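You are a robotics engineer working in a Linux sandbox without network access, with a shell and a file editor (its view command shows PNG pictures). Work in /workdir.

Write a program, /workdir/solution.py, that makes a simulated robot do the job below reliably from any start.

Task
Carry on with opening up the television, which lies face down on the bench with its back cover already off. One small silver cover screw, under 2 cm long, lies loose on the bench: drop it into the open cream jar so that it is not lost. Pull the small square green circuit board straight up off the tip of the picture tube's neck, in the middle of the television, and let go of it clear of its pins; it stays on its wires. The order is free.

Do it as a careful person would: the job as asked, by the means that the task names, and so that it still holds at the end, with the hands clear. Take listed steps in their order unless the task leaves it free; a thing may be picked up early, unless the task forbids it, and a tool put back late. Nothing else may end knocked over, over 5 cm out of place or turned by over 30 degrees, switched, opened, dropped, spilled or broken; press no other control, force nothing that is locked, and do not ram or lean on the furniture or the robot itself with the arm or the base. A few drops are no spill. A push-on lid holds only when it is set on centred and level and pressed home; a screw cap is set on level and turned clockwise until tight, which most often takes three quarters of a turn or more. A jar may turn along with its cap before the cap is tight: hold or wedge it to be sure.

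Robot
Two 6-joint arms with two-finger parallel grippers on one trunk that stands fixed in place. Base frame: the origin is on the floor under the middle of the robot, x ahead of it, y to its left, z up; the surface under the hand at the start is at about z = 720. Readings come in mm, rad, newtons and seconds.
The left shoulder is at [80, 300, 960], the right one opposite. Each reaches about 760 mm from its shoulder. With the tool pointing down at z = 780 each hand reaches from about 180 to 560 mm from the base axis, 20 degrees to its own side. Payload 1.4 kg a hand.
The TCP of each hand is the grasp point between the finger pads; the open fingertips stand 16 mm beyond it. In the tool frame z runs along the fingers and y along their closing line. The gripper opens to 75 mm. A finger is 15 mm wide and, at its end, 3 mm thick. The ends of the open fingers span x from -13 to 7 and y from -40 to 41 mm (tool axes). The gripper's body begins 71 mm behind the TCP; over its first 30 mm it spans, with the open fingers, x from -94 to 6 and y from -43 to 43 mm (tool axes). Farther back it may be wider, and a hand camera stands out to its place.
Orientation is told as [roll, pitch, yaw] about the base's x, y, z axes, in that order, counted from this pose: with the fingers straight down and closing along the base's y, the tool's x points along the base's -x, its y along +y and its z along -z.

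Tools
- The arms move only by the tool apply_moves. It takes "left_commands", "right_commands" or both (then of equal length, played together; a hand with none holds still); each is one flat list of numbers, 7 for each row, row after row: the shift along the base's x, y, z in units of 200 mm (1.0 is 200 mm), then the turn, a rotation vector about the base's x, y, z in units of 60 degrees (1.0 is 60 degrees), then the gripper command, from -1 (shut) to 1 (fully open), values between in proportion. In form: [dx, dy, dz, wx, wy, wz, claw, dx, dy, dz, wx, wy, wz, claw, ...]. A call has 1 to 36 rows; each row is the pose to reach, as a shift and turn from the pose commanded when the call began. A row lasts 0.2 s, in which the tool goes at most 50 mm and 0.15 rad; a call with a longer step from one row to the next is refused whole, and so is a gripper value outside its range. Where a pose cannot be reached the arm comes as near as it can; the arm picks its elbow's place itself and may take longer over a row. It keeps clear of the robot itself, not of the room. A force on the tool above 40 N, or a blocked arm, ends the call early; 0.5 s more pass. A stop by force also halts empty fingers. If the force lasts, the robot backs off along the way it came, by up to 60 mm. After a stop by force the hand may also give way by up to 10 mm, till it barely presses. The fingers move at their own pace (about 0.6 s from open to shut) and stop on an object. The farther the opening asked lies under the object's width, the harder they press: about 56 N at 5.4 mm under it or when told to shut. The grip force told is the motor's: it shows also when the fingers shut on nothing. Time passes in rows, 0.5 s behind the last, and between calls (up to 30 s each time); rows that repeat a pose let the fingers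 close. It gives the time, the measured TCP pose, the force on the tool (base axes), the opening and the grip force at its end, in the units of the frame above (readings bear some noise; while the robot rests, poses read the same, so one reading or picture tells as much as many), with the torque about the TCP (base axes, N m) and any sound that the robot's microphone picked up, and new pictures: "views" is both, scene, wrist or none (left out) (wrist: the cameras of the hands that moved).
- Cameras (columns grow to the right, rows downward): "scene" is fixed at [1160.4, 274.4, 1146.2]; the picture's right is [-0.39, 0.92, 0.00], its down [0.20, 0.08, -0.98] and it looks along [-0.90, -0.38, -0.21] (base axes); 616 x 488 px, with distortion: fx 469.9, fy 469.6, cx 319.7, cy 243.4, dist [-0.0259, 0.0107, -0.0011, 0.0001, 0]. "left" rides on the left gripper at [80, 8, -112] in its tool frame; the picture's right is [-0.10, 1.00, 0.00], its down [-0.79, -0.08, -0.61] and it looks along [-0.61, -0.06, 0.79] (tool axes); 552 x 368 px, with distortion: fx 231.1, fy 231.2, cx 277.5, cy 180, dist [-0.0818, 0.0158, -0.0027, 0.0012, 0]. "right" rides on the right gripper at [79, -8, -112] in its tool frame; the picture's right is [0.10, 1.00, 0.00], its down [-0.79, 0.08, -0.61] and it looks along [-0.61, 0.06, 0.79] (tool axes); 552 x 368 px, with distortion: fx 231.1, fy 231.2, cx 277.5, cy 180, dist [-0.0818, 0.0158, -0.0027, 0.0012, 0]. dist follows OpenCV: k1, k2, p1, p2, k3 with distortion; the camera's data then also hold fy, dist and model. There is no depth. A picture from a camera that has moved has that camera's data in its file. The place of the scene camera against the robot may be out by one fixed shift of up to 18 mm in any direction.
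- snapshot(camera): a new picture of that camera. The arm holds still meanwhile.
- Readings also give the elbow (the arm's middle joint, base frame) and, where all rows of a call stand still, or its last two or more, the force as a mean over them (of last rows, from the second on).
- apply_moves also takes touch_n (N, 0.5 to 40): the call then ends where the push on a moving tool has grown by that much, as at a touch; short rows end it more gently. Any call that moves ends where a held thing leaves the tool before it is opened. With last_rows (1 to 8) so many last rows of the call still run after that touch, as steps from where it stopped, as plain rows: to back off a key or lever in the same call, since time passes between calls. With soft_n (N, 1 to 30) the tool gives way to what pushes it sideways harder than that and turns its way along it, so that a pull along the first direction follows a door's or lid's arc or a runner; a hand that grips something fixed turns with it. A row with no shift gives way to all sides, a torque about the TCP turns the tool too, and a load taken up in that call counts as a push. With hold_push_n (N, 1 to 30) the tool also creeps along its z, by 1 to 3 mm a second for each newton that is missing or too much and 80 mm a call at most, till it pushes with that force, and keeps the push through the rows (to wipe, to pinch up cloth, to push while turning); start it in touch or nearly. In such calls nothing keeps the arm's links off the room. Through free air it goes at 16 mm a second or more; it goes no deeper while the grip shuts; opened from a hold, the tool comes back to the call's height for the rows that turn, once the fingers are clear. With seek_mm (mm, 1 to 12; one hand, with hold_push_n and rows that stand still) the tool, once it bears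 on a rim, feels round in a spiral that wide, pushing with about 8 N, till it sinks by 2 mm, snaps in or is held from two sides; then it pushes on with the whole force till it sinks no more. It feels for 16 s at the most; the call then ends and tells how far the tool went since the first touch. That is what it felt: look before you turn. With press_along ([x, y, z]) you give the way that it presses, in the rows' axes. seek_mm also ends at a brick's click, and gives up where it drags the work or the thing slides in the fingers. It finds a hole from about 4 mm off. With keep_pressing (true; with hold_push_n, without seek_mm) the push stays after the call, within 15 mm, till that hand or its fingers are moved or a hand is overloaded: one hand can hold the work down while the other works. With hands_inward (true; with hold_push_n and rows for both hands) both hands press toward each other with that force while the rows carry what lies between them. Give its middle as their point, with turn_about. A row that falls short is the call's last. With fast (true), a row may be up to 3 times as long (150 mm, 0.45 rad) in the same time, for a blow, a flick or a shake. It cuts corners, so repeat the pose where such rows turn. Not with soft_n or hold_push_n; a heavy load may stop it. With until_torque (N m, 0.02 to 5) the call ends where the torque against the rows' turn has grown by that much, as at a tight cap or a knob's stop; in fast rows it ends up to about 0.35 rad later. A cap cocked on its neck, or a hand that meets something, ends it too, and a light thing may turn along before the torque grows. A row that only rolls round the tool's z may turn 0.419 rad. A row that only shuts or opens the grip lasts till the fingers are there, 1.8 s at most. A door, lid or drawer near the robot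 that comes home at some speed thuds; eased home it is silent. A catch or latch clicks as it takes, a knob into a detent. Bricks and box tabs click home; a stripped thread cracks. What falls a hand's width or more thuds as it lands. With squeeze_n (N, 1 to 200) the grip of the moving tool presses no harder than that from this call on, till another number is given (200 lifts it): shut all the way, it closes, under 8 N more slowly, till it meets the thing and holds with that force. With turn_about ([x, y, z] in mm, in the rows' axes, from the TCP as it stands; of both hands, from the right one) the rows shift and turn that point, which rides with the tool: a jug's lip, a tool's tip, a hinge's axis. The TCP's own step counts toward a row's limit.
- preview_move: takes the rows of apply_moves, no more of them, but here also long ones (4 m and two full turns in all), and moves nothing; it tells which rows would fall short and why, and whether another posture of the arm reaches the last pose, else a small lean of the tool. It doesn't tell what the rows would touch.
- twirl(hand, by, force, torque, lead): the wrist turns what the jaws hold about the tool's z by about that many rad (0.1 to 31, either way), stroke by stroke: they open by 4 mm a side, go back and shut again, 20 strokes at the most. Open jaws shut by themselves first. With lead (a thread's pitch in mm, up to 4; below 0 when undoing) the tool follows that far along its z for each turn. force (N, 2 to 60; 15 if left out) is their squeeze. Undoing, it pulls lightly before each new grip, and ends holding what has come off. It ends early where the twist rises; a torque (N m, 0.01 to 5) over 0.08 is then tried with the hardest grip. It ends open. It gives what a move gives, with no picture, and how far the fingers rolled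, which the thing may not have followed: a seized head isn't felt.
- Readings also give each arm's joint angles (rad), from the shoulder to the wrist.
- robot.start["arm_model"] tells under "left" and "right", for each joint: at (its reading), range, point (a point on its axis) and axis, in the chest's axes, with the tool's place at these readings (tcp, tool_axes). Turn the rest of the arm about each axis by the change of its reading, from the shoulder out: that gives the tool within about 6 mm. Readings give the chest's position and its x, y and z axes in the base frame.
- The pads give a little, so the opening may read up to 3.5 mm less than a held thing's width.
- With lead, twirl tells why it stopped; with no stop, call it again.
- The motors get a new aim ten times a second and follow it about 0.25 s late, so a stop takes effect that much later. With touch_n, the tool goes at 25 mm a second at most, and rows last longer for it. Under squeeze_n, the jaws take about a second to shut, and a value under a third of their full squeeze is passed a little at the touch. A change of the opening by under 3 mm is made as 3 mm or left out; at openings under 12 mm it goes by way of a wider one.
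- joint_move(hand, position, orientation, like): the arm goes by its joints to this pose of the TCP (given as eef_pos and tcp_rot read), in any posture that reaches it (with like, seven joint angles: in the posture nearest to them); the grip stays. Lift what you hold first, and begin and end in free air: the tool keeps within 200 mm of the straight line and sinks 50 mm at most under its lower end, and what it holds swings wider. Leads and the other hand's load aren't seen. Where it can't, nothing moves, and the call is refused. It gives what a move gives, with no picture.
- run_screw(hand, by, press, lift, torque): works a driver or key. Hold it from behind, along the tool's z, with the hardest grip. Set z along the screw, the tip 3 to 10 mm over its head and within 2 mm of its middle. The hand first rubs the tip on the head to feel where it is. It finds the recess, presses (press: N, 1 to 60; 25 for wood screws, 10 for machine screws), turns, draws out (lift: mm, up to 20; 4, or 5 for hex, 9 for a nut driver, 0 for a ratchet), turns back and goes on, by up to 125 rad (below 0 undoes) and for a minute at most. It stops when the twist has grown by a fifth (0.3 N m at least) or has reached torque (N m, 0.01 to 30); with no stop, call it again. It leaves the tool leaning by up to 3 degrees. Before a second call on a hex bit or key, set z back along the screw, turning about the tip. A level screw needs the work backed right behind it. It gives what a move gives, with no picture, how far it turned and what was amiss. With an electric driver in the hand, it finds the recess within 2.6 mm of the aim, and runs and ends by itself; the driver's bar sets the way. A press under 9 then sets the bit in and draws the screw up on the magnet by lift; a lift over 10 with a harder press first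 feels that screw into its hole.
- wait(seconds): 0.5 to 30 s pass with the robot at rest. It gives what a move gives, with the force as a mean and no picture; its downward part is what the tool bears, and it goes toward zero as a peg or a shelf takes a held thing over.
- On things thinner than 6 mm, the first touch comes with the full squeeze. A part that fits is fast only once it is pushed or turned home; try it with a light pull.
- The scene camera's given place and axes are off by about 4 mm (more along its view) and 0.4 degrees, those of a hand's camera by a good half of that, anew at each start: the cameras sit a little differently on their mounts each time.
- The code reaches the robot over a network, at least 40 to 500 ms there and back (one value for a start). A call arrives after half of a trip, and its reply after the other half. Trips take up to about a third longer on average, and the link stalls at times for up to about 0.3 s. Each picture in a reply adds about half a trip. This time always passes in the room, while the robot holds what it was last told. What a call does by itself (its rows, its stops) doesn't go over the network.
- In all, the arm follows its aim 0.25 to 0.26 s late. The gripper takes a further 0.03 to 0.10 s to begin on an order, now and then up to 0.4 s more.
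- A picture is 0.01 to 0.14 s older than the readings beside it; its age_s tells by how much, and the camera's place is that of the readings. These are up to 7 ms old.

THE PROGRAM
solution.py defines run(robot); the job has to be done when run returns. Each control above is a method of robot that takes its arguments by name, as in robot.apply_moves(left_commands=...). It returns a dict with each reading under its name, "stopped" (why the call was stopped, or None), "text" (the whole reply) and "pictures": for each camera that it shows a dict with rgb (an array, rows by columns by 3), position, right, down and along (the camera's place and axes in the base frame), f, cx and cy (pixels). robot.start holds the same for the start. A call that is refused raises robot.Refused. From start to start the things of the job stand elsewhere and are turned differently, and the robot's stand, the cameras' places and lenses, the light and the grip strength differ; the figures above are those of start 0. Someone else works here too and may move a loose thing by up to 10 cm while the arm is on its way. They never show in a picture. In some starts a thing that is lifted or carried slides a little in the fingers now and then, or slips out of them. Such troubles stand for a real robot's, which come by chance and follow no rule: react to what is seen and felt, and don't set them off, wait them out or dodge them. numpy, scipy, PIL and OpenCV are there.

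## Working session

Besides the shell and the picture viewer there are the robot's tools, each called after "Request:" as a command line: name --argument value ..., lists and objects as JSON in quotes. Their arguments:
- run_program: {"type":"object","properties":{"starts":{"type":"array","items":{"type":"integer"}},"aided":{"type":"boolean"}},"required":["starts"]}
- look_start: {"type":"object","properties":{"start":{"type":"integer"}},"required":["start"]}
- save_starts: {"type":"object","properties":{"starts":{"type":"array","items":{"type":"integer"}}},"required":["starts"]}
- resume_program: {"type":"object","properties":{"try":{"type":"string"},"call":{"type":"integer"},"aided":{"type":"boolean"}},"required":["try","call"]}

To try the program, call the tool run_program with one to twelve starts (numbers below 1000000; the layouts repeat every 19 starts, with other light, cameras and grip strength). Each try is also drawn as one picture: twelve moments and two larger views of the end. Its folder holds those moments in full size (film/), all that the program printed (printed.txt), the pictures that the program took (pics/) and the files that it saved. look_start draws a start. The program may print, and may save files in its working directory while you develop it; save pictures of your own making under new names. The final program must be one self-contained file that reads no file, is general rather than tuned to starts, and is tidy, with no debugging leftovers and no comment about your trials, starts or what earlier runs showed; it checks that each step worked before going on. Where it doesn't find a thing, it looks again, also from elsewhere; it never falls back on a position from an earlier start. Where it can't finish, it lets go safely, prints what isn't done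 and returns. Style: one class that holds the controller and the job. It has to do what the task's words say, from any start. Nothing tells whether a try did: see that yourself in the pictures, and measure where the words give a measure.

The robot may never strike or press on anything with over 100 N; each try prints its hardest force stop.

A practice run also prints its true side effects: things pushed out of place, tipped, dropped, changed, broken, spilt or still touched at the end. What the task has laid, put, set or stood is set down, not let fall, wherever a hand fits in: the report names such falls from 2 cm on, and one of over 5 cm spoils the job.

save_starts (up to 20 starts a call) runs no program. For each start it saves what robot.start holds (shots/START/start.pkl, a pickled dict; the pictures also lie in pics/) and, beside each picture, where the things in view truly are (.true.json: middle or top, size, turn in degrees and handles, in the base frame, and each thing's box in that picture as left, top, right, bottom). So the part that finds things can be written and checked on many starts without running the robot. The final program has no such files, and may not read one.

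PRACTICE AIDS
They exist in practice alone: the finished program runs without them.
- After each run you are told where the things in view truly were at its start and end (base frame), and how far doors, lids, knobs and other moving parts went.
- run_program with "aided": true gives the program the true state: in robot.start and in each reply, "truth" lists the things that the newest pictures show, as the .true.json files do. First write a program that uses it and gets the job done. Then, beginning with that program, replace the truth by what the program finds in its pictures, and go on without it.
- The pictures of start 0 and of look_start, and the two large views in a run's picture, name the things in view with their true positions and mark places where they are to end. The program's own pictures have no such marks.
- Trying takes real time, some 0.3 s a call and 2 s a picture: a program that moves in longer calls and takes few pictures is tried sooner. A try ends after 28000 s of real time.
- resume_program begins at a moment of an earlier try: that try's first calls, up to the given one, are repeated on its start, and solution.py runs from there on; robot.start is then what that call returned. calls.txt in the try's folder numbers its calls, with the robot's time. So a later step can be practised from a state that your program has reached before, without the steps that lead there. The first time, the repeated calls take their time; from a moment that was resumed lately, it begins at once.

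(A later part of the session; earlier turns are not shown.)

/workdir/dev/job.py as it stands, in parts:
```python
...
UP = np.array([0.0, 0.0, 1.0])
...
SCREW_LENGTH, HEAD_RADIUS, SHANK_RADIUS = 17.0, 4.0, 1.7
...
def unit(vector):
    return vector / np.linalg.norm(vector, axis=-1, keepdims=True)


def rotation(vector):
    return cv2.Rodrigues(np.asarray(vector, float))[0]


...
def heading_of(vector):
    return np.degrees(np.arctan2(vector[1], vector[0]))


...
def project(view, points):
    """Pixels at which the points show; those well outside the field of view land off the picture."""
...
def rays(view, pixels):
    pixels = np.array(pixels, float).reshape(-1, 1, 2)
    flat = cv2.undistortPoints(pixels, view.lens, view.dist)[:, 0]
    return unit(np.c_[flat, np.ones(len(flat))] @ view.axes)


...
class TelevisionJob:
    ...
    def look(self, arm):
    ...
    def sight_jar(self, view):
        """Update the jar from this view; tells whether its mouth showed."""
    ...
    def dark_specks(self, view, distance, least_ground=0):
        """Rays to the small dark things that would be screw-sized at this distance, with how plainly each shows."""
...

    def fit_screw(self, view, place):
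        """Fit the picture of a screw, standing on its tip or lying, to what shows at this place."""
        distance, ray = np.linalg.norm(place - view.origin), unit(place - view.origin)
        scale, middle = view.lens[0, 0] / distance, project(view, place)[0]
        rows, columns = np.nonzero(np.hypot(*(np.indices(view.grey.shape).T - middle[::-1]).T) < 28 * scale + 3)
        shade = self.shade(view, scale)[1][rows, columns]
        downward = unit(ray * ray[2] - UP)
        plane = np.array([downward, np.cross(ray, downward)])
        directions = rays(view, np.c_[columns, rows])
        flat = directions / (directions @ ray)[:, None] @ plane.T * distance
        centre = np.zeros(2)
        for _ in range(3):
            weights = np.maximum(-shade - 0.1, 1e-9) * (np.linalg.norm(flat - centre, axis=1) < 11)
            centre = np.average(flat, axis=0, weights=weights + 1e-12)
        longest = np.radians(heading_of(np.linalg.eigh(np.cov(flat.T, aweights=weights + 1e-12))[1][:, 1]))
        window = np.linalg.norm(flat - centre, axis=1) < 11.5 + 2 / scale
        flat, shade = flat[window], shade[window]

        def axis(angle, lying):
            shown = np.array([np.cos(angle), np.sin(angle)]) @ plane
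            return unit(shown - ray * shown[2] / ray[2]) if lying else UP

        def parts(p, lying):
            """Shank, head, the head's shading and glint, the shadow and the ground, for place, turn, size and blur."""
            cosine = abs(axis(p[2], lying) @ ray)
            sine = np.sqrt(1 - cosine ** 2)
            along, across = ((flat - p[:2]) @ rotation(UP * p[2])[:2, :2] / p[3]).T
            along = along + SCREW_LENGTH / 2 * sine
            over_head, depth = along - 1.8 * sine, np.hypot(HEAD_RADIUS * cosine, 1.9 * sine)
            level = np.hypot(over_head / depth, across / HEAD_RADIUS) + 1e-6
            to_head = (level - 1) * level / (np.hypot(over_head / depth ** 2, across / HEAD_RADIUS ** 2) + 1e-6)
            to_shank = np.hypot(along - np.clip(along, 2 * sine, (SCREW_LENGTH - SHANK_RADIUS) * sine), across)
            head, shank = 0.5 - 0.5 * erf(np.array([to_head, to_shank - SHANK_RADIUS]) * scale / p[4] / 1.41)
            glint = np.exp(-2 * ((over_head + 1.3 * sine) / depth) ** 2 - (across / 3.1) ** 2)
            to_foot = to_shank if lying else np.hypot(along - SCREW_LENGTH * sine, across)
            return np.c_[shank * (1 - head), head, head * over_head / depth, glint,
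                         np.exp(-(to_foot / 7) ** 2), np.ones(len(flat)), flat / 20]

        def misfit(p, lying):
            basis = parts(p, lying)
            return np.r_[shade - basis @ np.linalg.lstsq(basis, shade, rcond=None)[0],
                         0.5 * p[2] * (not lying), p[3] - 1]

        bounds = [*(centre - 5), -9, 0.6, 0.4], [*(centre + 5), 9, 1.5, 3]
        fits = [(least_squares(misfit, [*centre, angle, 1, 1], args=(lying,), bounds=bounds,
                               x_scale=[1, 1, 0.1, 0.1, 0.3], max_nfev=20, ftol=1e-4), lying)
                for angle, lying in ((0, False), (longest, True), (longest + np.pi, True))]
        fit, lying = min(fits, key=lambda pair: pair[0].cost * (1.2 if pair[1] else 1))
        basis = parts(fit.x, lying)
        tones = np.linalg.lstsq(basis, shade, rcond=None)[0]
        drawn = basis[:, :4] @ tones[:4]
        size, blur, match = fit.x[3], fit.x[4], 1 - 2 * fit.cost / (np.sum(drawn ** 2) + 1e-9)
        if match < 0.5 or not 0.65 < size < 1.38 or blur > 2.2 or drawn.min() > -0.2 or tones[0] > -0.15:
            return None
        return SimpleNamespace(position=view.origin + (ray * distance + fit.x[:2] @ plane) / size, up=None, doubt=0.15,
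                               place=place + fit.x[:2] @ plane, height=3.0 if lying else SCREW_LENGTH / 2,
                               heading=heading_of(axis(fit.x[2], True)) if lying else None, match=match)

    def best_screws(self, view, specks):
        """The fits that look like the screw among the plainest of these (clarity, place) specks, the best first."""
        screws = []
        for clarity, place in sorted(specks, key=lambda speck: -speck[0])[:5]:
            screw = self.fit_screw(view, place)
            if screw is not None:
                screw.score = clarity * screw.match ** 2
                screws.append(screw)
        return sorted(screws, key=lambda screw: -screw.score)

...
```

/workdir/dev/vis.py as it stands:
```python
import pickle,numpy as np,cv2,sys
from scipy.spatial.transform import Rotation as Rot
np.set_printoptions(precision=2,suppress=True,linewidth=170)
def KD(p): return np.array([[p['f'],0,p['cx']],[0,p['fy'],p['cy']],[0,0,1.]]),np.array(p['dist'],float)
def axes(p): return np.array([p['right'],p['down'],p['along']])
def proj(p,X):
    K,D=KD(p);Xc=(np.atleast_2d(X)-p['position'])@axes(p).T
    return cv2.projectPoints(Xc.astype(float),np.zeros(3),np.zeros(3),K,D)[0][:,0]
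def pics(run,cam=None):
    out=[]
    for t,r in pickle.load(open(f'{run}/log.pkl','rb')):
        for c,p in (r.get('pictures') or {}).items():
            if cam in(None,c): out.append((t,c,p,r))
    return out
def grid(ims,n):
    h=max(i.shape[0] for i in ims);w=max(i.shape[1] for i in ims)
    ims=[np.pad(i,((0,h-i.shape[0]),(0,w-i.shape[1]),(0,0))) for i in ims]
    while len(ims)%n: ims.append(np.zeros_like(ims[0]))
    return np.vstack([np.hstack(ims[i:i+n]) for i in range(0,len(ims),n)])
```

View /workdir/dev/a.png

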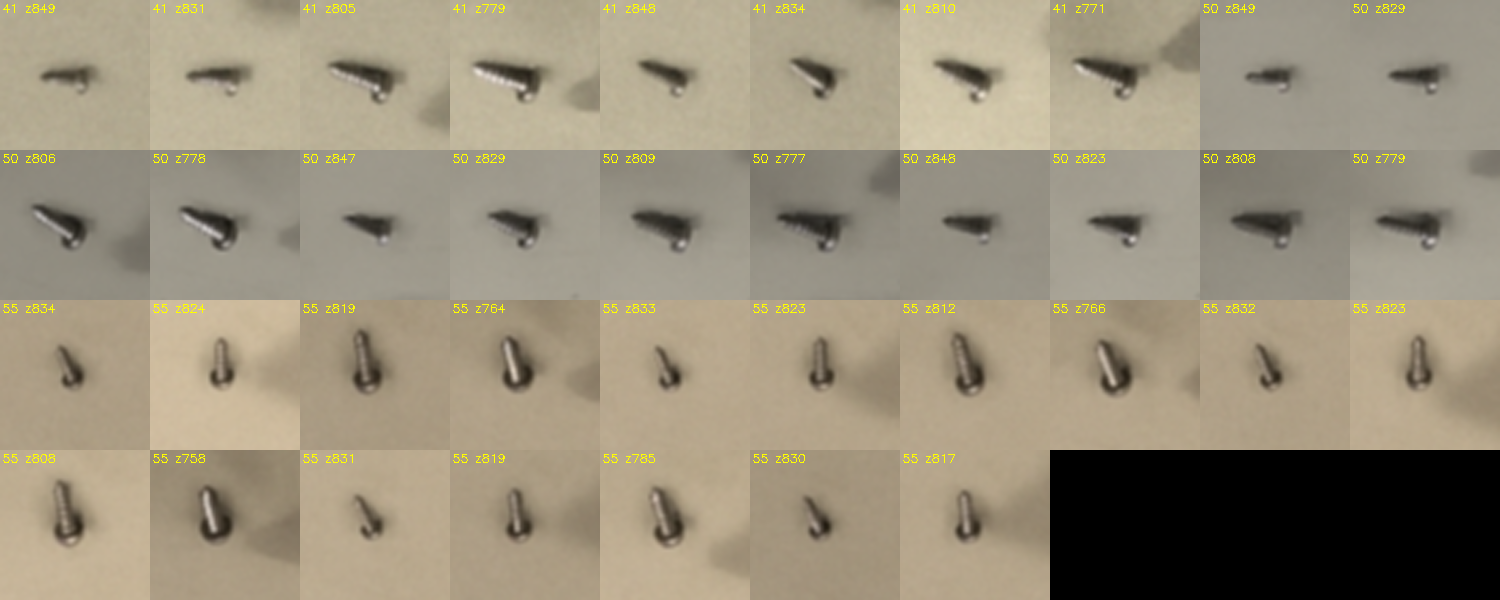

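View /workdir/dev/b.png

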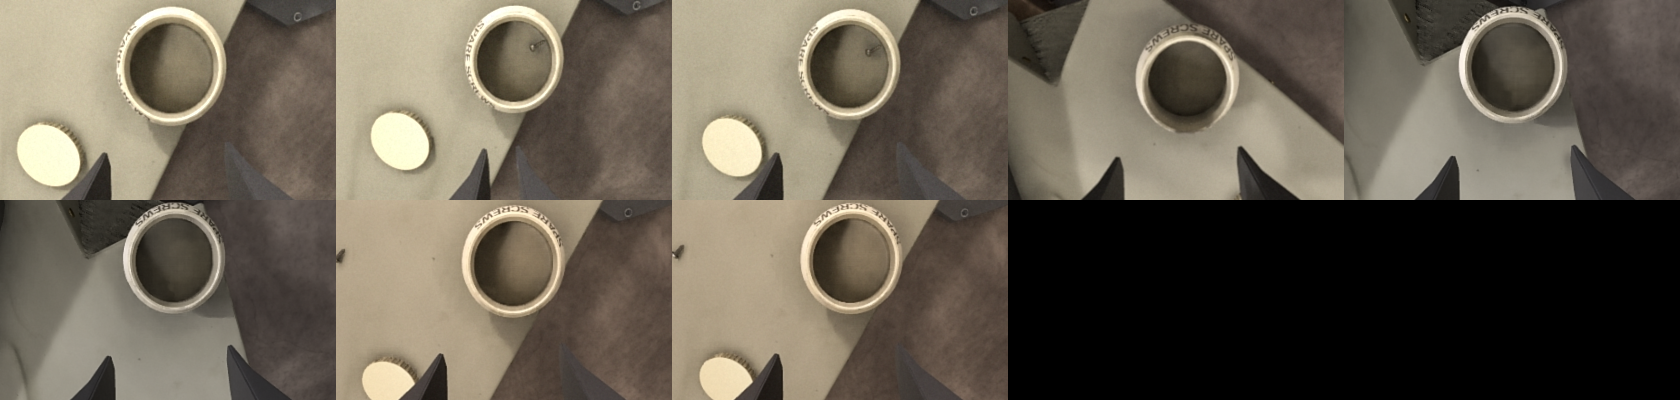

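```bash
cd /workdir/dev; python - <<'E'
s=open('job.py').read()
def rep(a,b,new):
    global s
    i=s.index(a);j=s.index(b,i);s=s[:i]+new+s[j:]
rep("    def fit_screw(","    def best_screws(",'''    def fit_screw(self, view, place):
        """Fit the picture of a screw, standing or lying, to what shows at this place; None if it isn't like one."""
        distance, ray = np.linalg.norm(place - view.origin), unit(place - view.origin)
        scale, middle = view.lens[0, 0] / distance, project(view, place)[0]
        rows, columns = np.nonzero(np.hypot(*(np.indices(view.grey.shape).T - middle[::-1]).T) < 28 * scale + 3)
        shade = self.shade(view, scale)[1][rows, columns]
        downward = unit(ray * ray[2] - UP)
        plane = np.array([downward, np.cross(ray, downward)])
        directions = rays(view, np.c_[columns, rows])
        flat = directions / (directions @ ray)[:, None] @ plane.T * distance
        centre = np.zeros(2)
        for _ in range(3):
            weights = np.maximum(-shade - 0.1, 0) * (np.linalg.norm(flat - centre, axis=1) < 11) + 1e-9
            centre = np.average(flat, axis=0, weights=weights)
        longest = np.radians(heading_of(np.linalg.eigh(np.cov(flat.T, aweights=weights))[1][:, 1]))
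        window = np.linalg.norm(flat - centre, axis=1) < 12.5 + 2 / scale
        flat, shade = flat[window], shade[window]

        def parts(p):
            """Shank, head, their glints and the ground, for a middle, turn, foreshortening, size and blur."""
            turn, sine, size, blur = p[2:]
            along, across = ((flat - p[:2]) @ rotation(UP * turn)[:2, :2] / size).T
            along = along + SCREW_LENGTH / 2 * sine
            over_head, depth = along - 1.8 * sine, np.hypot(HEAD_RADIUS * np.sqrt(1 - sine ** 2), 1.9 * sine)
            level = np.hypot(over_head / depth, across / HEAD_RADIUS) + 1e-6
            to_head = (level - 1) * level / (np.hypot(over_head / depth ** 2, across / HEAD_RADIUS ** 2) + 1e-6)
            to_axis = np.hypot(along - np.clip(along, 2 * sine, (SCREW_LENGTH - SHANK_RADIUS) * sine), across)
            head, shank = 0.5 - 0.5 * erf(np.array([to_head, to_axis - SHANK_RADIUS]) * scale / blur / 1.41)
            shank = shank * (1 - head)
            return np.c_[shank, shank * across, shank * np.exp(-across ** 2), head, head * over_head, head * across,
                         head * np.exp(-2 * level ** 2), np.exp(-(to_axis / 7) ** 2), np.ones(len(flat)), flat]

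        def misfit(p):
            basis = parts(p)
            return np.r_[shade - basis @ np.linalg.lstsq(basis, shade, rcond=None)[0], 2 * (p[4] - 1)]

        shortest = 0.9 * min(abs(ray[2]), abs(downward[2]))
        bounds = [*(centre - 5), -9, shortest, 0.6, 0.4], [*(centre + 5), 9, 0.99, 1.5, 3]
        fit = min((least_squares(misfit, [*centre, turn, 0.8, 1, 1], bounds=bounds, max_nfev=20, ftol=1e-4,
                                 x_scale=[1, 1, 0.1, 0.1, 0.1, 0.3]) for turn in (longest, longest + np.pi)),
                  key=lambda fit: fit.cost)
        basis = parts(fit.x)
        drawn = basis[:, :7] @ np.linalg.lstsq(basis, shade, rcond=None)[0][:7]
        energy = np.sum(drawn ** 2) + 1e-9
        area = np.abs(drawn).sum() ** 2 / energy / len(flat) * np.pi * (12.5 + 2 / scale) ** 2
        shown = np.array([np.cos(fit.x[2]), np.sin(fit.x[2])]) @ plane
        return SimpleNamespace(position=place + fit.x[:2] @ plane, heading=heading_of(shown - ray * shown[2] / ray[2]),
                               match=1 - 2 * fit.cost / energy, area=area, depth=-drawn.min(), size=fit.x[4], blur=fit.x[5], sine=fit.x[3],
                               raw=np.sum(shade**2)/energy)

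''')
open('job.py','w').write(s)
E
cat > t7.py <<'E'
from vis import pics,grid,proj
import numpy as np,cv2,glob,sys,pickle
from job import *
from multiprocessing import Pool
class Fake:
    Refused=KeyError
    def snapshot(s,camera): return {'pictures':{camera:s.p}}
def do(run):
    A=pics(run);F=Fake();F.start=A[0][3];J=TelevisionJob(F);out=[]
    for t,c,p,r in A:
        if c!='left' or t not in('inspect','pick_screw','find_screw','screw','survey'): continue
        T={x['name']:x for x in r.get('truth',[])}.get('cover screw');F.p=p;J.readings.update(r);v=J.look(J.left)
        if t in('find_screw','survey'): J.sight_jar(v)
        tr=None;S=[]
        if T:
            X=np.array(T['centre']);d=np.linalg.norm(X-v.origin);q=project(v,X)[0]
            c=[(k,v.origin+ray*d) for k,ray in J.dark_specks(v,d)];c=[k for k in c if np.linalg.norm(k[1]-X)<35]
            if c and q[1]>25: tr=max(c,key=lambda k:k[0]);S.append((1,)+tr)
        else: X=None
        lg=.5*np.percentile(v.grey,85);sp=[]
        for a,b in ((120, 190), (190, 280), (280, 400), (400, 580)):
            for k,ray in J.dark_specks(v,np.sqrt(a*b),lg):
                d=(726-v.origin[2])/min(ray[2],-1e-3);pl=v.origin+ray*d
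                if a<=d<b and (X is None or np.linalg.norm(np.cross(X-v.origin,ray))>40) and np.linalg.norm(pl[:2]-[60,300])<760: sp.append((0,k,pl))
        if T: S+=sorted(sp,key=lambda k:-k[1])[:3]
        for lab,k,pl in S:
            f=J.fit_screw(v,pl);q=project(v,f.position)[0];d=np.linalg.norm(pl-v.origin);w=int(v.lens[0,0]/d*20)
            im=cv2.resize(cv2.getRectSubPix(np.ascontiguousarray(v.rgb[...,::-1]),(2*w,2*w),tuple(map(float,q))),(110,110),interpolation=cv2.INTER_CUBIC)
            out.append(dict(vars(f),lab=lab,clar=k,d=d,im=im,run=run,lying=T['centre'][2]<726,yaw=T['yaw']))
    return out
if __name__=='__main__':
    R=sum(Pool(8).map(do,sorted(glob.glob('../runs/010_*')+glob.glob('../runs/004_*')+glob.glob('../runs/008_*'))),[])
    pickle.dump(R,open('cand.pkl','wb'))
    np.set_printoptions(precision=2,suppress=True,linewidth=170)
    for name,sel in (('near stand',lambda r:r['lab'] and not r['lying'] and r['d']<290),('near lying',lambda r:r['lab'] and r['lying'] and r['d']<290),('near false',lambda r:not r['lab'] and r['d']<290),('far true',lambda r:r['lab'] and r['d']>=290),('far false',lambda r:not r['lab'] and r['d']>=290)):
        S=[r for r in R if sel(r)];print(name,len(S))
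        for k in('clar','match','area','depth','size','blur'): print('  ',k,np.percentile([r[k] for r in S],[0,5,25,50,75,95,100]))
    print([(r['run'][-2:],r['yaw'],round(r['heading'])) for r in R if r['lab'] and r['lying'] and r['d']<290])
E
nproc; time OMP_NUM_THREADS=1 python t7.py
```

```text
2
near stand 46
   clar [ 2.61  4.82 10.94 14.29 15.83 17.5  18.48]
   match [0.52 0.65 0.78 0.84 0.88 0.93 0.94]
   area [ 50.19  57.06  63.69  71.86  77.04  83.37 126.53]
   depth [0.44 0.53 0.73 0.84 1.   1.21 1.33]
   size [0.77 0.83 0.86 0.91 0.96 1.02 1.04]
   blur [0.4  0.49 0.73 1.02 1.31 1.77 2.16]
near lying 34
   clar [11.01 12.4  14.49 18.31 19.59 20.55 20.8 ]
   match [0.18 0.25 0.76 0.84 0.9  0.92 0.93]
   area [ 65.98  68.72  76.18  90.21 102.09 120.25 136.33]
   depth [0.72 0.73 0.89 1.   1.05 1.15 1.34]
   size [0.6  0.6  0.73 0.9  0.95 1.08 1.09]
   blur [1.09 1.25 1.49 2.03 2.45 2.99 3.  ]
near false 194
   clar [2.87 3.35 4.11 5.87 7.41 8.17 8.74]
   match [-2.86  0.13  0.6   0.81  0.88  0.94  0.98]
   area [ 70.97 102.28 170.35 212.99 278.9  347.9  448.21]
   depth [0.   0.09 0.2  0.31 0.52 1.48 2.39]
   size [0.61 0.95 1.05 1.13 1.23 1.5  1.5 ]
   blur [0.43 0.81 1.44 2.1  2.48 3.   3.  ]
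far true 54
   clar [ 3.87  6.45 14.27 16.67 18.89 20.17 20.75]
   match [0.68 0.88 0.92 0.94 0.96 0.98 0.99]
   area [ 43.01  50.4   68.47  80.6   94.37 223.95 305.56]
   depth [0.34 0.45 0.58 0.69 0.85 0.94 1.09]
   size [0.86 0.91 0.95 0.98 1.   1.02 1.04]
   blur [0.4  0.46 0.56 0.66 0.73 1.57 2.02]
far false 295
   clar [ 2.82  4.19  5.39  6.23  7.53  9.18 11.05]
   match [-1.24  0.52  0.74  0.84  0.9   0.98  1.  ]
   area [ 24.23  36.15 190.49 254.83 318.06 491.14 761.35]
   depth [-0.13  0.01  0.18  0.35  0.88  1.32  2.32]
   size [0.73 0.97 1.01 1.06 1.2  1.49 1.5 ]
   blur [0.4  0.41 1.12 1.4  1.88 3.   3.  ]
[('41', -21.0, -106), ('41', -21.0, -101), ('41', -21.0, -105), ('41', -21.0, -111), ('41', -55.0, -135), ('41', -55.0, -134), ('41', -55.0, 44), ('41', -55.0, -143), ('50', -32.0, 59), ('50', -32.0, -125), ('50', -32.0, -123), ('50', -32.0, -122), ('50', 123.0, -149), ('50', 123.0, -144), ('50', 123.0, -145), ('50', 123.0, -150), ('50', 98.0, 42), ('50', 98.0, -139), ('50', 98.0, -142), ('50', 98.0, -148), ('55', -36.0, -157), ('55', -36.0, 23), ('55', -36.0, -157), ('55', -36.0, -155), ('55', -36.0, -156), ('55', -36.0, -156), ('55', -36.0, -158), ('55', -36.0, 25), ('55', -36.0, -158), ('55', -36.0, -157), ('55', -36.0, -158), ('55', -36.0, -157), ('55', -36.0, -153), ('55', -36.0, 22)]
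real	1m3.457s
user	2m0.402s
sys	0m1.730s
```

```bash
cd /workdir/dev; wc -l job.py harness.py; sed -n 1,420p job.py
```

```text
  807 job.py
   72 harness.py
  879 total
"""Pull the neck board off the picture tube and drop the loose cover screw into the jar.

The right hand does the board and the left hand the screw. Each works from its own camera.
As the joint readings are some degrees off, every sighting goes into a fit of the joints'
offsets together with the places of the things, and the hand is steered by that fit.
Lengths are in mm, in the base frame unless said otherwise.
"""
from types import SimpleNamespace

import cv2
import numpy as np
from scipy.ndimage import map_coordinates, median_filter
from scipy.optimize import least_squares
from scipy.spatial.transform import Rotation
from scipy.special import erf

UP = np.array([0.0, 0.0, 1.0])
BENCH_Z = 720.0
ATTEMPTS = 6

# Sizes of the things.
BOARD_SIZE = np.array([60.0, 64.0])
TV_HALF_SIZE, TV_CASE_HEIGHT = np.array([250.0, 245.0]), 140.0
JAR_HEIGHT, JAR_RADIUS, MOUTH_RADIUS = 83.0, 42.0, 29.2
SCREW_LENGTH, HEAD_RADIUS, SHANK_RADIUS = 17.0, 4.0, 1.7

# The hand, in its tool frame: the outline of one open finger as its camera sees it, the point
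# of the pads that takes the screw, and balls (x, y, z, radius) round the bulk and the line of sight.
FULL_GAP = 75.0
FINGER_OUTLINE = np.array([[-32.8, 38.3, -18.6], [-7.6, 38.3, 16.6], [4.9, 38.3, 16.0],
                           [5.3, 40.4, 16.0], [7.1, 44.3, -13.6], [6.5, 52.9, -32.6]])
PINCH = np.array([2.5, 0.0, 14.0])
HAND_BALLS = np.array([[0, 22, -10, 15], [0, -22, -10, 15], [-10, 35, -45, 22], [-10, -35, -45, 22],
                       [-20, 35, -85, 30], [-20, -35, -85, 30], [-44, 0, -150, 50],
                       [40, 0, -115, 20], [80, 8, -115, 22], [55, 5, -75, 8], [30, 3, -35, 8]])
JOINT_DOUBT = np.radians([1.0, 1.0, 1.2, 3.0, 2.5, 2.5])

# Poses (x, y, z, heading, pitch) from which a hand looks over its side of the bench.
LOOKOUTS = {
    "right": [(380, -300, 1130, 0, 40), (360, -230, 1130, -15, 32), (360, -370, 1130, 15, 32)],
    "left": [(400, 260, 1000, -20, 20), (490, 190, 910, -20, 28), (450, 90, 960, -10, 20),
             (480, 320, 930, -35, 25), (400, 160, 1000, -10, 0), (540, 120, 920, -20, 30)],
}


def unit(vector):
    return vector / np.linalg.norm(vector, axis=-1, keepdims=True)


def rotation(vector):
    return cv2.Rodrigues(np.asarray(vector, float))[0]


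def rotation_vector(matrix):
    return Rotation.from_matrix(matrix).as_rotvec()


def yawed(heading):
    return rotation(UP * np.radians(heading))


def heading_of(vector):
    return np.degrees(np.arctan2(vector[1], vector[0]))


def hand_frame(heading, pitch):
    """Tool axes with the fingers leaning by pitch from straight down toward the heading (degrees)."""
    return yawed(heading) @ rotation([0, -np.radians(pitch), 0]) @ np.diag([-1.0, 1.0, -1.0])


def project(view, points):
    """Pixels at which the points show; those well outside the field of view land off the picture."""
    local = (np.atleast_2d(points) - view.origin) @ view.axes.T
    x, y = (local[:, :2] / np.maximum(local[:, 2:], 1e-3)).T
    k1, k2, p1, p2 = view.dist[:4]
    r2 = x * x + y * y
    radial = 1 + k1 * r2 + k2 * r2 ** 2
    bent = np.c_[x * radial + 2 * p1 * x * y + p2 * (r2 + 2 * x * x),
                 y * radial + 2 * p2 * x * y + p1 * (r2 + 2 * y * y)]
    return np.where(r2[:, None] < 3, bent * np.diag(view.lens)[:2] + view.lens[:2, 2], -1000.0)


def rays(view, pixels):
    pixels = np.array(pixels, float).reshape(-1, 1, 2)
    flat = cv2.undistortPoints(pixels, view.lens, view.dist)[:, 0]
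    return unit(np.c_[flat, np.ones(len(flat))] @ view.axes)


def fit_outline(image, outline, doubt, reaches, least_step):
    """Lay a model's outline on the edges at which the image brightens toward the outline's normals.

    outline(parameters) gives pixels and normals. Returns the parameters and the share of the
    outline that lies on an edge.
    """
    parameters = np.zeros(len(doubt))
    for reach in reaches:
        pixels, normals = outline(parameters)
        steps = np.arange(-reach - 1, reach + 1.01, 0.25)
        probes = pixels[:, None] + normals[:, None] * steps[:, None]
        profiles = np.mean([map_coordinates(image, (probes + side * normals[:, None, ::-1] * [1, -1]).T[::-1],
                                            order=1, mode="nearest").T for side in (-1, 0, 1)], axis=0)
        rise = profiles[:, 8:] - profiles[:, :-8]
        edges = pixels + normals * steps[4:-4][rise.argmax(1), None]
        seen = (rise.max(1) > least_step) & (edges.min(1) > 2)
        fit = least_squares(lambda p: np.r_[((outline(p)[0] - edges) * normals).sum(1) * seen, p / doubt],
                            parameters, loss="soft_l1", f_scale=0.4)
        parameters = fit.x
    return parameters, np.mean(seen & (np.abs(fit.fun[:len(seen)]) < 0.9))


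def seen_edges(view, points, tangents, inside=None):
    """Pixels and normals of edge points; the normals point toward the pixel of inside, if given."""
    pixels = project(view, points)
    along = project(view, points + tangents) - pixels
    normals = unit(np.c_[along[:, 1], -along[:, 0]] + 1e-9)
    if inside is not None:
        normals *= np.sign(((project(view, inside) - pixels) * normals).sum(1, keepdims=True))
    return pixels, normals


class TelevisionJob:
    def __init__(self, robot):
        self.robot = robot
        self.readings = dict(robot.start)
        self.left, self.right = self.describe_arm("left"), self.describe_arm("right")
        self.seat = None
        self.board_pulled = False
        self.jar = None
        self.pickup = None

    def run(self):
        self.leave_start()
        self.attempt(self.remove_board, self.right, "the neck board is not off the tube")
        self.attempt(self.stow_screw, self.left, "the cover screw is not in the jar")

    def attempt(self, step, arm, undone):
        """Try a step till it reports no trouble, and leave the hand empty and clear."""
        for _ in range(ATTEMPTS):
            try:
                step()
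                break
            except (RuntimeError, self.robot.Refused) as trouble:
                print(f"{arm.name} hand: {trouble}")
                self.withdraw(arm)
        else:
            print(f"Not done: {undone}.")
        self.withdraw(arm, for_good=True)

    # Arms

    def describe_arm(self, name):
        start = self.robot.start
        model, picture = start["arm_model"][name], start["pictures"][name]
        chest, chest_axes = np.array(start["chest position"]), np.array(start["chest axes"])
        joints = [i for i, (low, high) in enumerate(model["range"]) if high > low]
        tool = Rotation.from_euler("xyz", start[f"{name}_tcp_rot"]).as_matrix() @ hand_frame(0, 0)
        return SimpleNamespace(
            name=name, joints=joints, rest=np.array(model["at"])[joints], limits=np.array(model["range"])[joints],
            pivots=np.array(model["point"])[joints] @ chest_axes + chest,
            axes=unit(np.array(model["axis"])[joints] @ chest_axes),
            tcp=np.array(model["tcp"]) @ chest_axes + chest, tool=(np.array(model["tool_axes"]) @ chest_axes).T,
            nominal_eye=(np.array(picture["position"]) - start[f"{name}_eef_pos"]) @ tool, eye_shift=np.zeros(3),
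            eye_axes=np.array([picture[axis] for axis in ("right", "down", "along")]) @ tool,
            backdrop=picture["rgb"].mean(2), offsets=np.zeros(6), bench=BENCH_Z, things=[], opening=FULL_GAP)

    @staticmethod
    def forward(arm, angles):
        """The TCP, the tool's axes, and the joints' pivots and axes at these joint angles."""
        turn, shift, pivots, axes = np.eye(3), np.zeros(3), [], []
        for pivot, axis, angle in zip(arm.pivots, arm.axes, angles - arm.rest):
            pivots.append(turn @ pivot + shift)
            axes.append(turn @ axis)
            turn = turn @ rotation(axis * angle)
            shift = pivots[-1] - turn @ pivot
        return turn @ arm.tcp + shift, turn @ arm.tool, np.array(pivots), np.array(axes)

    def inverse(self, arm, position, frame):
        """The joint readings at which the tool truly has this pose, or None if it is out of reach."""
        angles = arm.rest.copy()
        for _ in range(40):
            tcp, tool, pivots, axes = self.forward(arm, angles + arm.offsets)
            error = np.r_[position - tcp, 200 * rotation_vector(frame @ tool.T)]
            if np.linalg.norm(error) < 0.05:
                return angles
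            jacobian = np.c_[np.cross(axes, tcp - pivots), 200 * axes].T
            step = np.linalg.solve(jacobian.T @ jacobian + 25 * np.eye(6), jacobian.T @ error)
            angles = np.clip(angles + step / max(1, np.abs(step).max() / 0.3), *(arm.limits + [0.05, -0.05]).T)
        return None

    @staticmethod
    def outward(arm, position):
        return unit((position - arm.pivots[0]) * [1, 1, 0])

    def leaning(self, arm, position, heading, pitch):
        """Tool axes with this pitch, or with as much more as it takes to reach the position with room to spare."""
        beyond = position + 12 * self.outward(arm, position)
        while pitch < 60 and self.inverse(arm, beyond, hand_frame(heading, pitch)) is None:
            pitch += 3
        return hand_frame(heading, pitch)

    def angles(self, arm):
        return np.array(self.readings[f"{arm.name}_joint angles"])[arm.joints]

    def pose(self, arm):
        return self.forward(arm, self.angles(arm) + arm.offsets)[:2]

    def gap(self, arm):
        return self.readings[f"{arm.name}_finger_gap"]

    def shift(self, arm, shift, turn=(0, 0, 0), pace=30.0, rests=1):
        """Move straight by at most pace mm a row."""
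        count = int(max(1, np.ceil(np.linalg.norm(shift) / pace), np.ceil(np.linalg.norm(turn) / 0.12)))
        count = min(count, 36 - rests)
        whole = np.r_[np.divide(shift, 200), np.divide(turn, np.radians(60))]
        rows = [[*(whole * min(row / count, 1)), 2 * arm.opening / FULL_GAP - 1] for row in range(1, count + rests + 1)]
        reply = self.robot.apply_moves(**{f"{arm.name}_commands": np.ravel(rows).tolist()}, views="none")
        self.readings.update(reply)
        if reply["stopped"]:
            raise RuntimeError(f"the move was stopped ({reply['stopped']})")

    def move(self, arm, position, frame, pace=30.0):
        goal = self.inverse(arm, position, frame)
        if goal is None:
            raise RuntimeError("a pose is out of reach")
        (here, tool), (there, turned) = self.forward(arm, self.angles(arm))[:2], self.forward(arm, goal)[:2]
        self.shift(arm, there - here, rotation_vector(turned @ tool.T), pace)

    def grip(self, arm, opening):
        arm.opening = opening
        self.shift(arm, np.zeros(3), rests=3)

    def lower(self, arm, point, goal, step):
        """Step a point of the tool down onto goal, or till the hand bears on something.

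        Returns how far above the goal the point has come to rest.
        """
        lag = 0
        for _ in range(40):
            tcp, tool = self.pose(arm)
            error = goal - tcp - tool @ point
            if error[2] > -1 or lag > 14:
                break
            drop = np.clip(-error[2], 2.5, step)
            self.shift(arm, [*error[:2] * (lag < 7), -drop], pace=4.0)
            lag = max(0, 0.9 * lag + drop - tcp[2] + self.pose(arm)[0][2])
        return -error[2]

    def rise(self, arm, height, pace=20.0):
        for _ in range(3):
            missing = height - self.pose(arm)[0][2]
            if missing > 6:
                self.shift(arm, UP * missing, pace=pace)

    def go_to_lookout(self, arm, lookout):
        self.move(arm, np.array(lookout[:3], float), hand_frame(*lookout[3:]), pace=40.0)

    def leave_start(self):
        """Draw the right hand back from the tube's neck before it rises out of the television."""
        self.shift(self.right, [-50, 0, 30])
        self.shift(self.right, [0, 0, 120], [0, -np.radians(10), 0])

    def withdraw(self, arm, for_good=False):
        """Bring the hand up clear of the work; for good, also empty and back to its first lookout."""
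        try:
            if arm is self.left:
                self.rise(arm, arm.bench + JAR_HEIGHT + 55)
                if for_good and self.holds_screw():
                    self.put_screw_back()
            elif self.seat is not None and (for_good or not self.holds_board()):
                self.grip(arm, FULL_GAP)
                self.rise(arm, self.seat.position[2] + 50)
            if for_good:
                self.go_to_lookout(arm, LOOKOUTS[arm.name][0])
        except (RuntimeError, self.robot.Refused) as trouble:
            print(f"{arm.name} hand, withdrawing: {trouble}")

    # Cameras and the fit of what they saw

    def look(self, arm):
        picture = self.robot.snapshot(camera=arm.name)["pictures"][arm.name]
        view = SimpleNamespace(
            rgb=picture["rgb"], grey=picture["rgb"].mean(2), dist=np.array(picture["dist"], float),
            lens=np.array([[picture["f"], 0, picture["cx"]], [0, picture["fy"], picture["cy"]], [0, 0, 1.0]]),
            angles=self.angles(arm))
        if self.gap(arm) > FULL_GAP - 0.5:
            self.calibrate_eye(arm, view)
        return self.place_view(arm, view)

    def place_view(self, arm, view):
        tcp, view.tool = self.forward(arm, view.angles + arm.offsets)[:2]
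        view.origin, view.axes = tcp + view.tool @ (arm.nominal_eye + arm.eye_shift), arm.eye_axes @ view.tool.T
        return view

    @staticmethod
    def calibrate_eye(arm, view):
        """Find where the camera sits on the hand, from the dark open fingers against the brightest backdrop."""
        arm.backdrop = np.maximum(arm.backdrop, view.grey)
        shares = [(side, (i + 0.5) / count) for side, count in enumerate((8, 4, 2, 6, 8)) for i in range(count)]
        spans = np.diff(FINGER_OUTLINE, axis=0)
        points = np.array([FINGER_OUTLINE[side] + share * spans[side] for side, share in shares])
        tangents = unit(spans[[side for side, _ in shares]])
        points, tangents = np.r_[points, points * [1, -1, 1]], np.r_[tangents, tangents * [-1, 1, -1]]
        eye = SimpleNamespace(origin=arm.nominal_eye, axes=arm.eye_axes, lens=view.lens, dist=view.dist)
        image = np.log(cv2.GaussianBlur(arm.backdrop, (0, 0), 0.7) + 10)
        shift, share = fit_outline(image, lambda p: seen_edges(eye, points - p, tangents),
                                   np.full(3, 4.0), (9, 5, 3, 2), 0.15)
        if share > 0.6:
            arm.eye_shift = shift

    def record(self, arm, thing, view, found):
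        """Add a sighting to a thing and refit. A sighting that doesn't agree begins a new thing, as it has moved."""
        offset = view.tool.T @ (found.position - view.origin)
        sighting = SimpleNamespace(angles=view.angles, ray=unit(offset), range=np.linalg.norm(offset),
                                   doubt=found.doubt, up=None if found.up is None else view.tool.T @ found.up)
        if thing is not None:
            before = self.refit(arm)
            thing.height, thing.sightings = found.height, thing.sightings + [sighting]
            if self.refit(arm) - before > 20:
                thing.sightings.pop()
                thing = None
        if thing is None:
            thing = SimpleNamespace(position=found.position, height=found.height, sightings=[sighting])
            arm.things.append(thing)
            self.refit(arm)
        self.place_view(arm, view)
        thing.last_seen = view.origin + view.tool @ sighting.ray * np.linalg.norm(thing.position - view.origin)
        return thing

    def refit(self, arm):
        """Fit the joints' offsets, the bench's height and the things' places to all sightings; returns the cost."""
        def misfit(values):
            offsets, bench = values[:6] * JOINT_DOUBT, values[6]
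            parts = [values[:6], [(bench - BENCH_Z) / 4]]
            for thing, position in zip(arm.things, values[7:].reshape(-1, 3)):
                if thing.height is not None:
                    parts.append([(position[2] - bench - thing.height) / 1.5])
                for sighting in thing.sightings:
                    tcp, tool = self.forward(arm, sighting.angles + offsets)[:2]
                    offset = tool.T @ (position - tcp) - arm.nominal_eye - arm.eye_shift
                    parts += [(unit(offset) - sighting.ray) / np.radians(0.4),
                              [np.log(np.linalg.norm(offset) / sighting.range) / sighting.doubt]]
                    if sighting.up is not None:
                        parts.append((tool @ sighting.up)[:2] / np.radians(1.2))
            return np.concatenate(parts)

        fit = least_squares(misfit, np.r_[arm.offsets / JOINT_DOUBT, arm.bench, *[t.position for t in arm.things]],
                            x_scale="jac", ftol=1e-4)
        arm.offsets, arm.bench = fit.x[:6] * JOINT_DOUBT, fit.x[6]
        for thing, position in zip(arm.things, fit.x[7:].reshape(-1, 3)):
            thing.position = position
        return fit.cost

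    # The neck board

    @staticmethod
    def green_squares(view):
        """Middle and heading of each green patch, taken as a level square of the board's size."""
        red, green, blue = cv2.GaussianBlur(view.rgb.astype(np.float32), (0, 0), 1.0).transpose(2, 0, 1)
        mask = ((np.minimum(green - red, 1.5 * (green - blue)) > 0.1 * green + 3) & (green > 35)).astype(np.uint8)
        mask = cv2.morphologyEx(mask, cv2.MORPH_OPEN, np.ones((3, 3), np.uint8))
        mask = cv2.morphologyEx(mask, cv2.MORPH_CLOSE, np.ones((5, 5), np.uint8))
        for contour in cv2.findContours(mask, cv2.RETR_EXTERNAL, cv2.CHAIN_APPROX_SIMPLE)[0]:
            hull = cv2.convexHull(contour)
            corners = rays(view, hull)
            if cv2.contourArea(hull) > 150 and corners[:, 2].max() < -0.1:
                middle, sides, angle = cv2.minAreaRect((corners[:, :2] / -corners[:, 2:]).astype(np.float32))
                depth = np.sqrt(BOARD_SIZE.prod() / np.prod(sides))
                yield view.origin + depth * np.array([*middle, -1]), (angle + 45) % 90 - 45

    @staticmethod
    def fit_board(view, middle, heading):
        rgb = cv2.GaussianBlur(view.rgb.astype(np.float32), (0, 0), 0.7)
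        greenness = rgb[..., 1] - rgb[..., 0] + 0.12 * np.minimum(rgb[..., 1], 130)
        run, one = np.linspace(-0.9, 0.9, 19), np.ones(19)
        border = np.r_[np.c_[one, run], np.c_[-one, run], np.c_[run, one], np.c_[run, -one]] * BOARD_SIZE / 2
        tangents = np.repeat([[0, 1], [0, 1], [1, 0], [1, 0]], 19, axis=0)

        def frame(p):
            return rotation(np.radians(p[3:])) @ yawed(heading)

        def outline(p):
            plane = frame(p)[:, :2].T
            return seen_edges(view, middle + p[:3] + border @ plane, tangents @ plane, middle + p[:3])

        p, share = fit_outline(greenness, outline, np.array([100, 100, 100, 8, 8, 50.0]), (8, 5, 3, 2), 4)
        return SimpleNamespace(position=middle + p[:3], up=frame(p)[:, 2], heading=heading_of(frame(p)[:, 0]),
                               height=None, doubt=0.012, share=share)

    def sight_board(self, board=None):
        """Look for the board high above the bench, near where it was if that is known."""
        view = self.look(self.right)
        guesses = list(self.green_squares(view)) + ([(board.last_seen, board.heading)] if board else [])
        fits = [self.fit_board(view, *guess) for guess in guesses]
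        fits = [fit for fit in fits if fit.share > 0.65 and fit.up[2] > 0.85 and 200 < fit.position[2] - BENCH_Z < 350
                and (board is None or np.linalg.norm(fit.position - board.position) < 45)]
        if not fits:
            return None
        found = max(fits, key=lambda fit: fit.share)
        edge = view.tool.T @ yawed(found.heading)[:, 0]
        board = self.record(self.right, board, view, found)
        board.heading = heading_of(view.tool @ edge)
        return board

    def board_frame(self, board):
        return self.leaning(self.right, board.position + 85 * UP, board.heading, 36)

    def hover_over_board(self, board, offset):
        self.move(self.right, board.last_seen + yawed(board.heading) @ offset, self.board_frame(board))

    def remove_board(self):
        if not self.holds_board():
            board = self.find_board()
            if board is None:
                return
            self.take_board(board)
        self.pull_board()
        self.lay_board_aside()
        if self.find_board() is not None:
            raise RuntimeError("the board is still on the neck")
```

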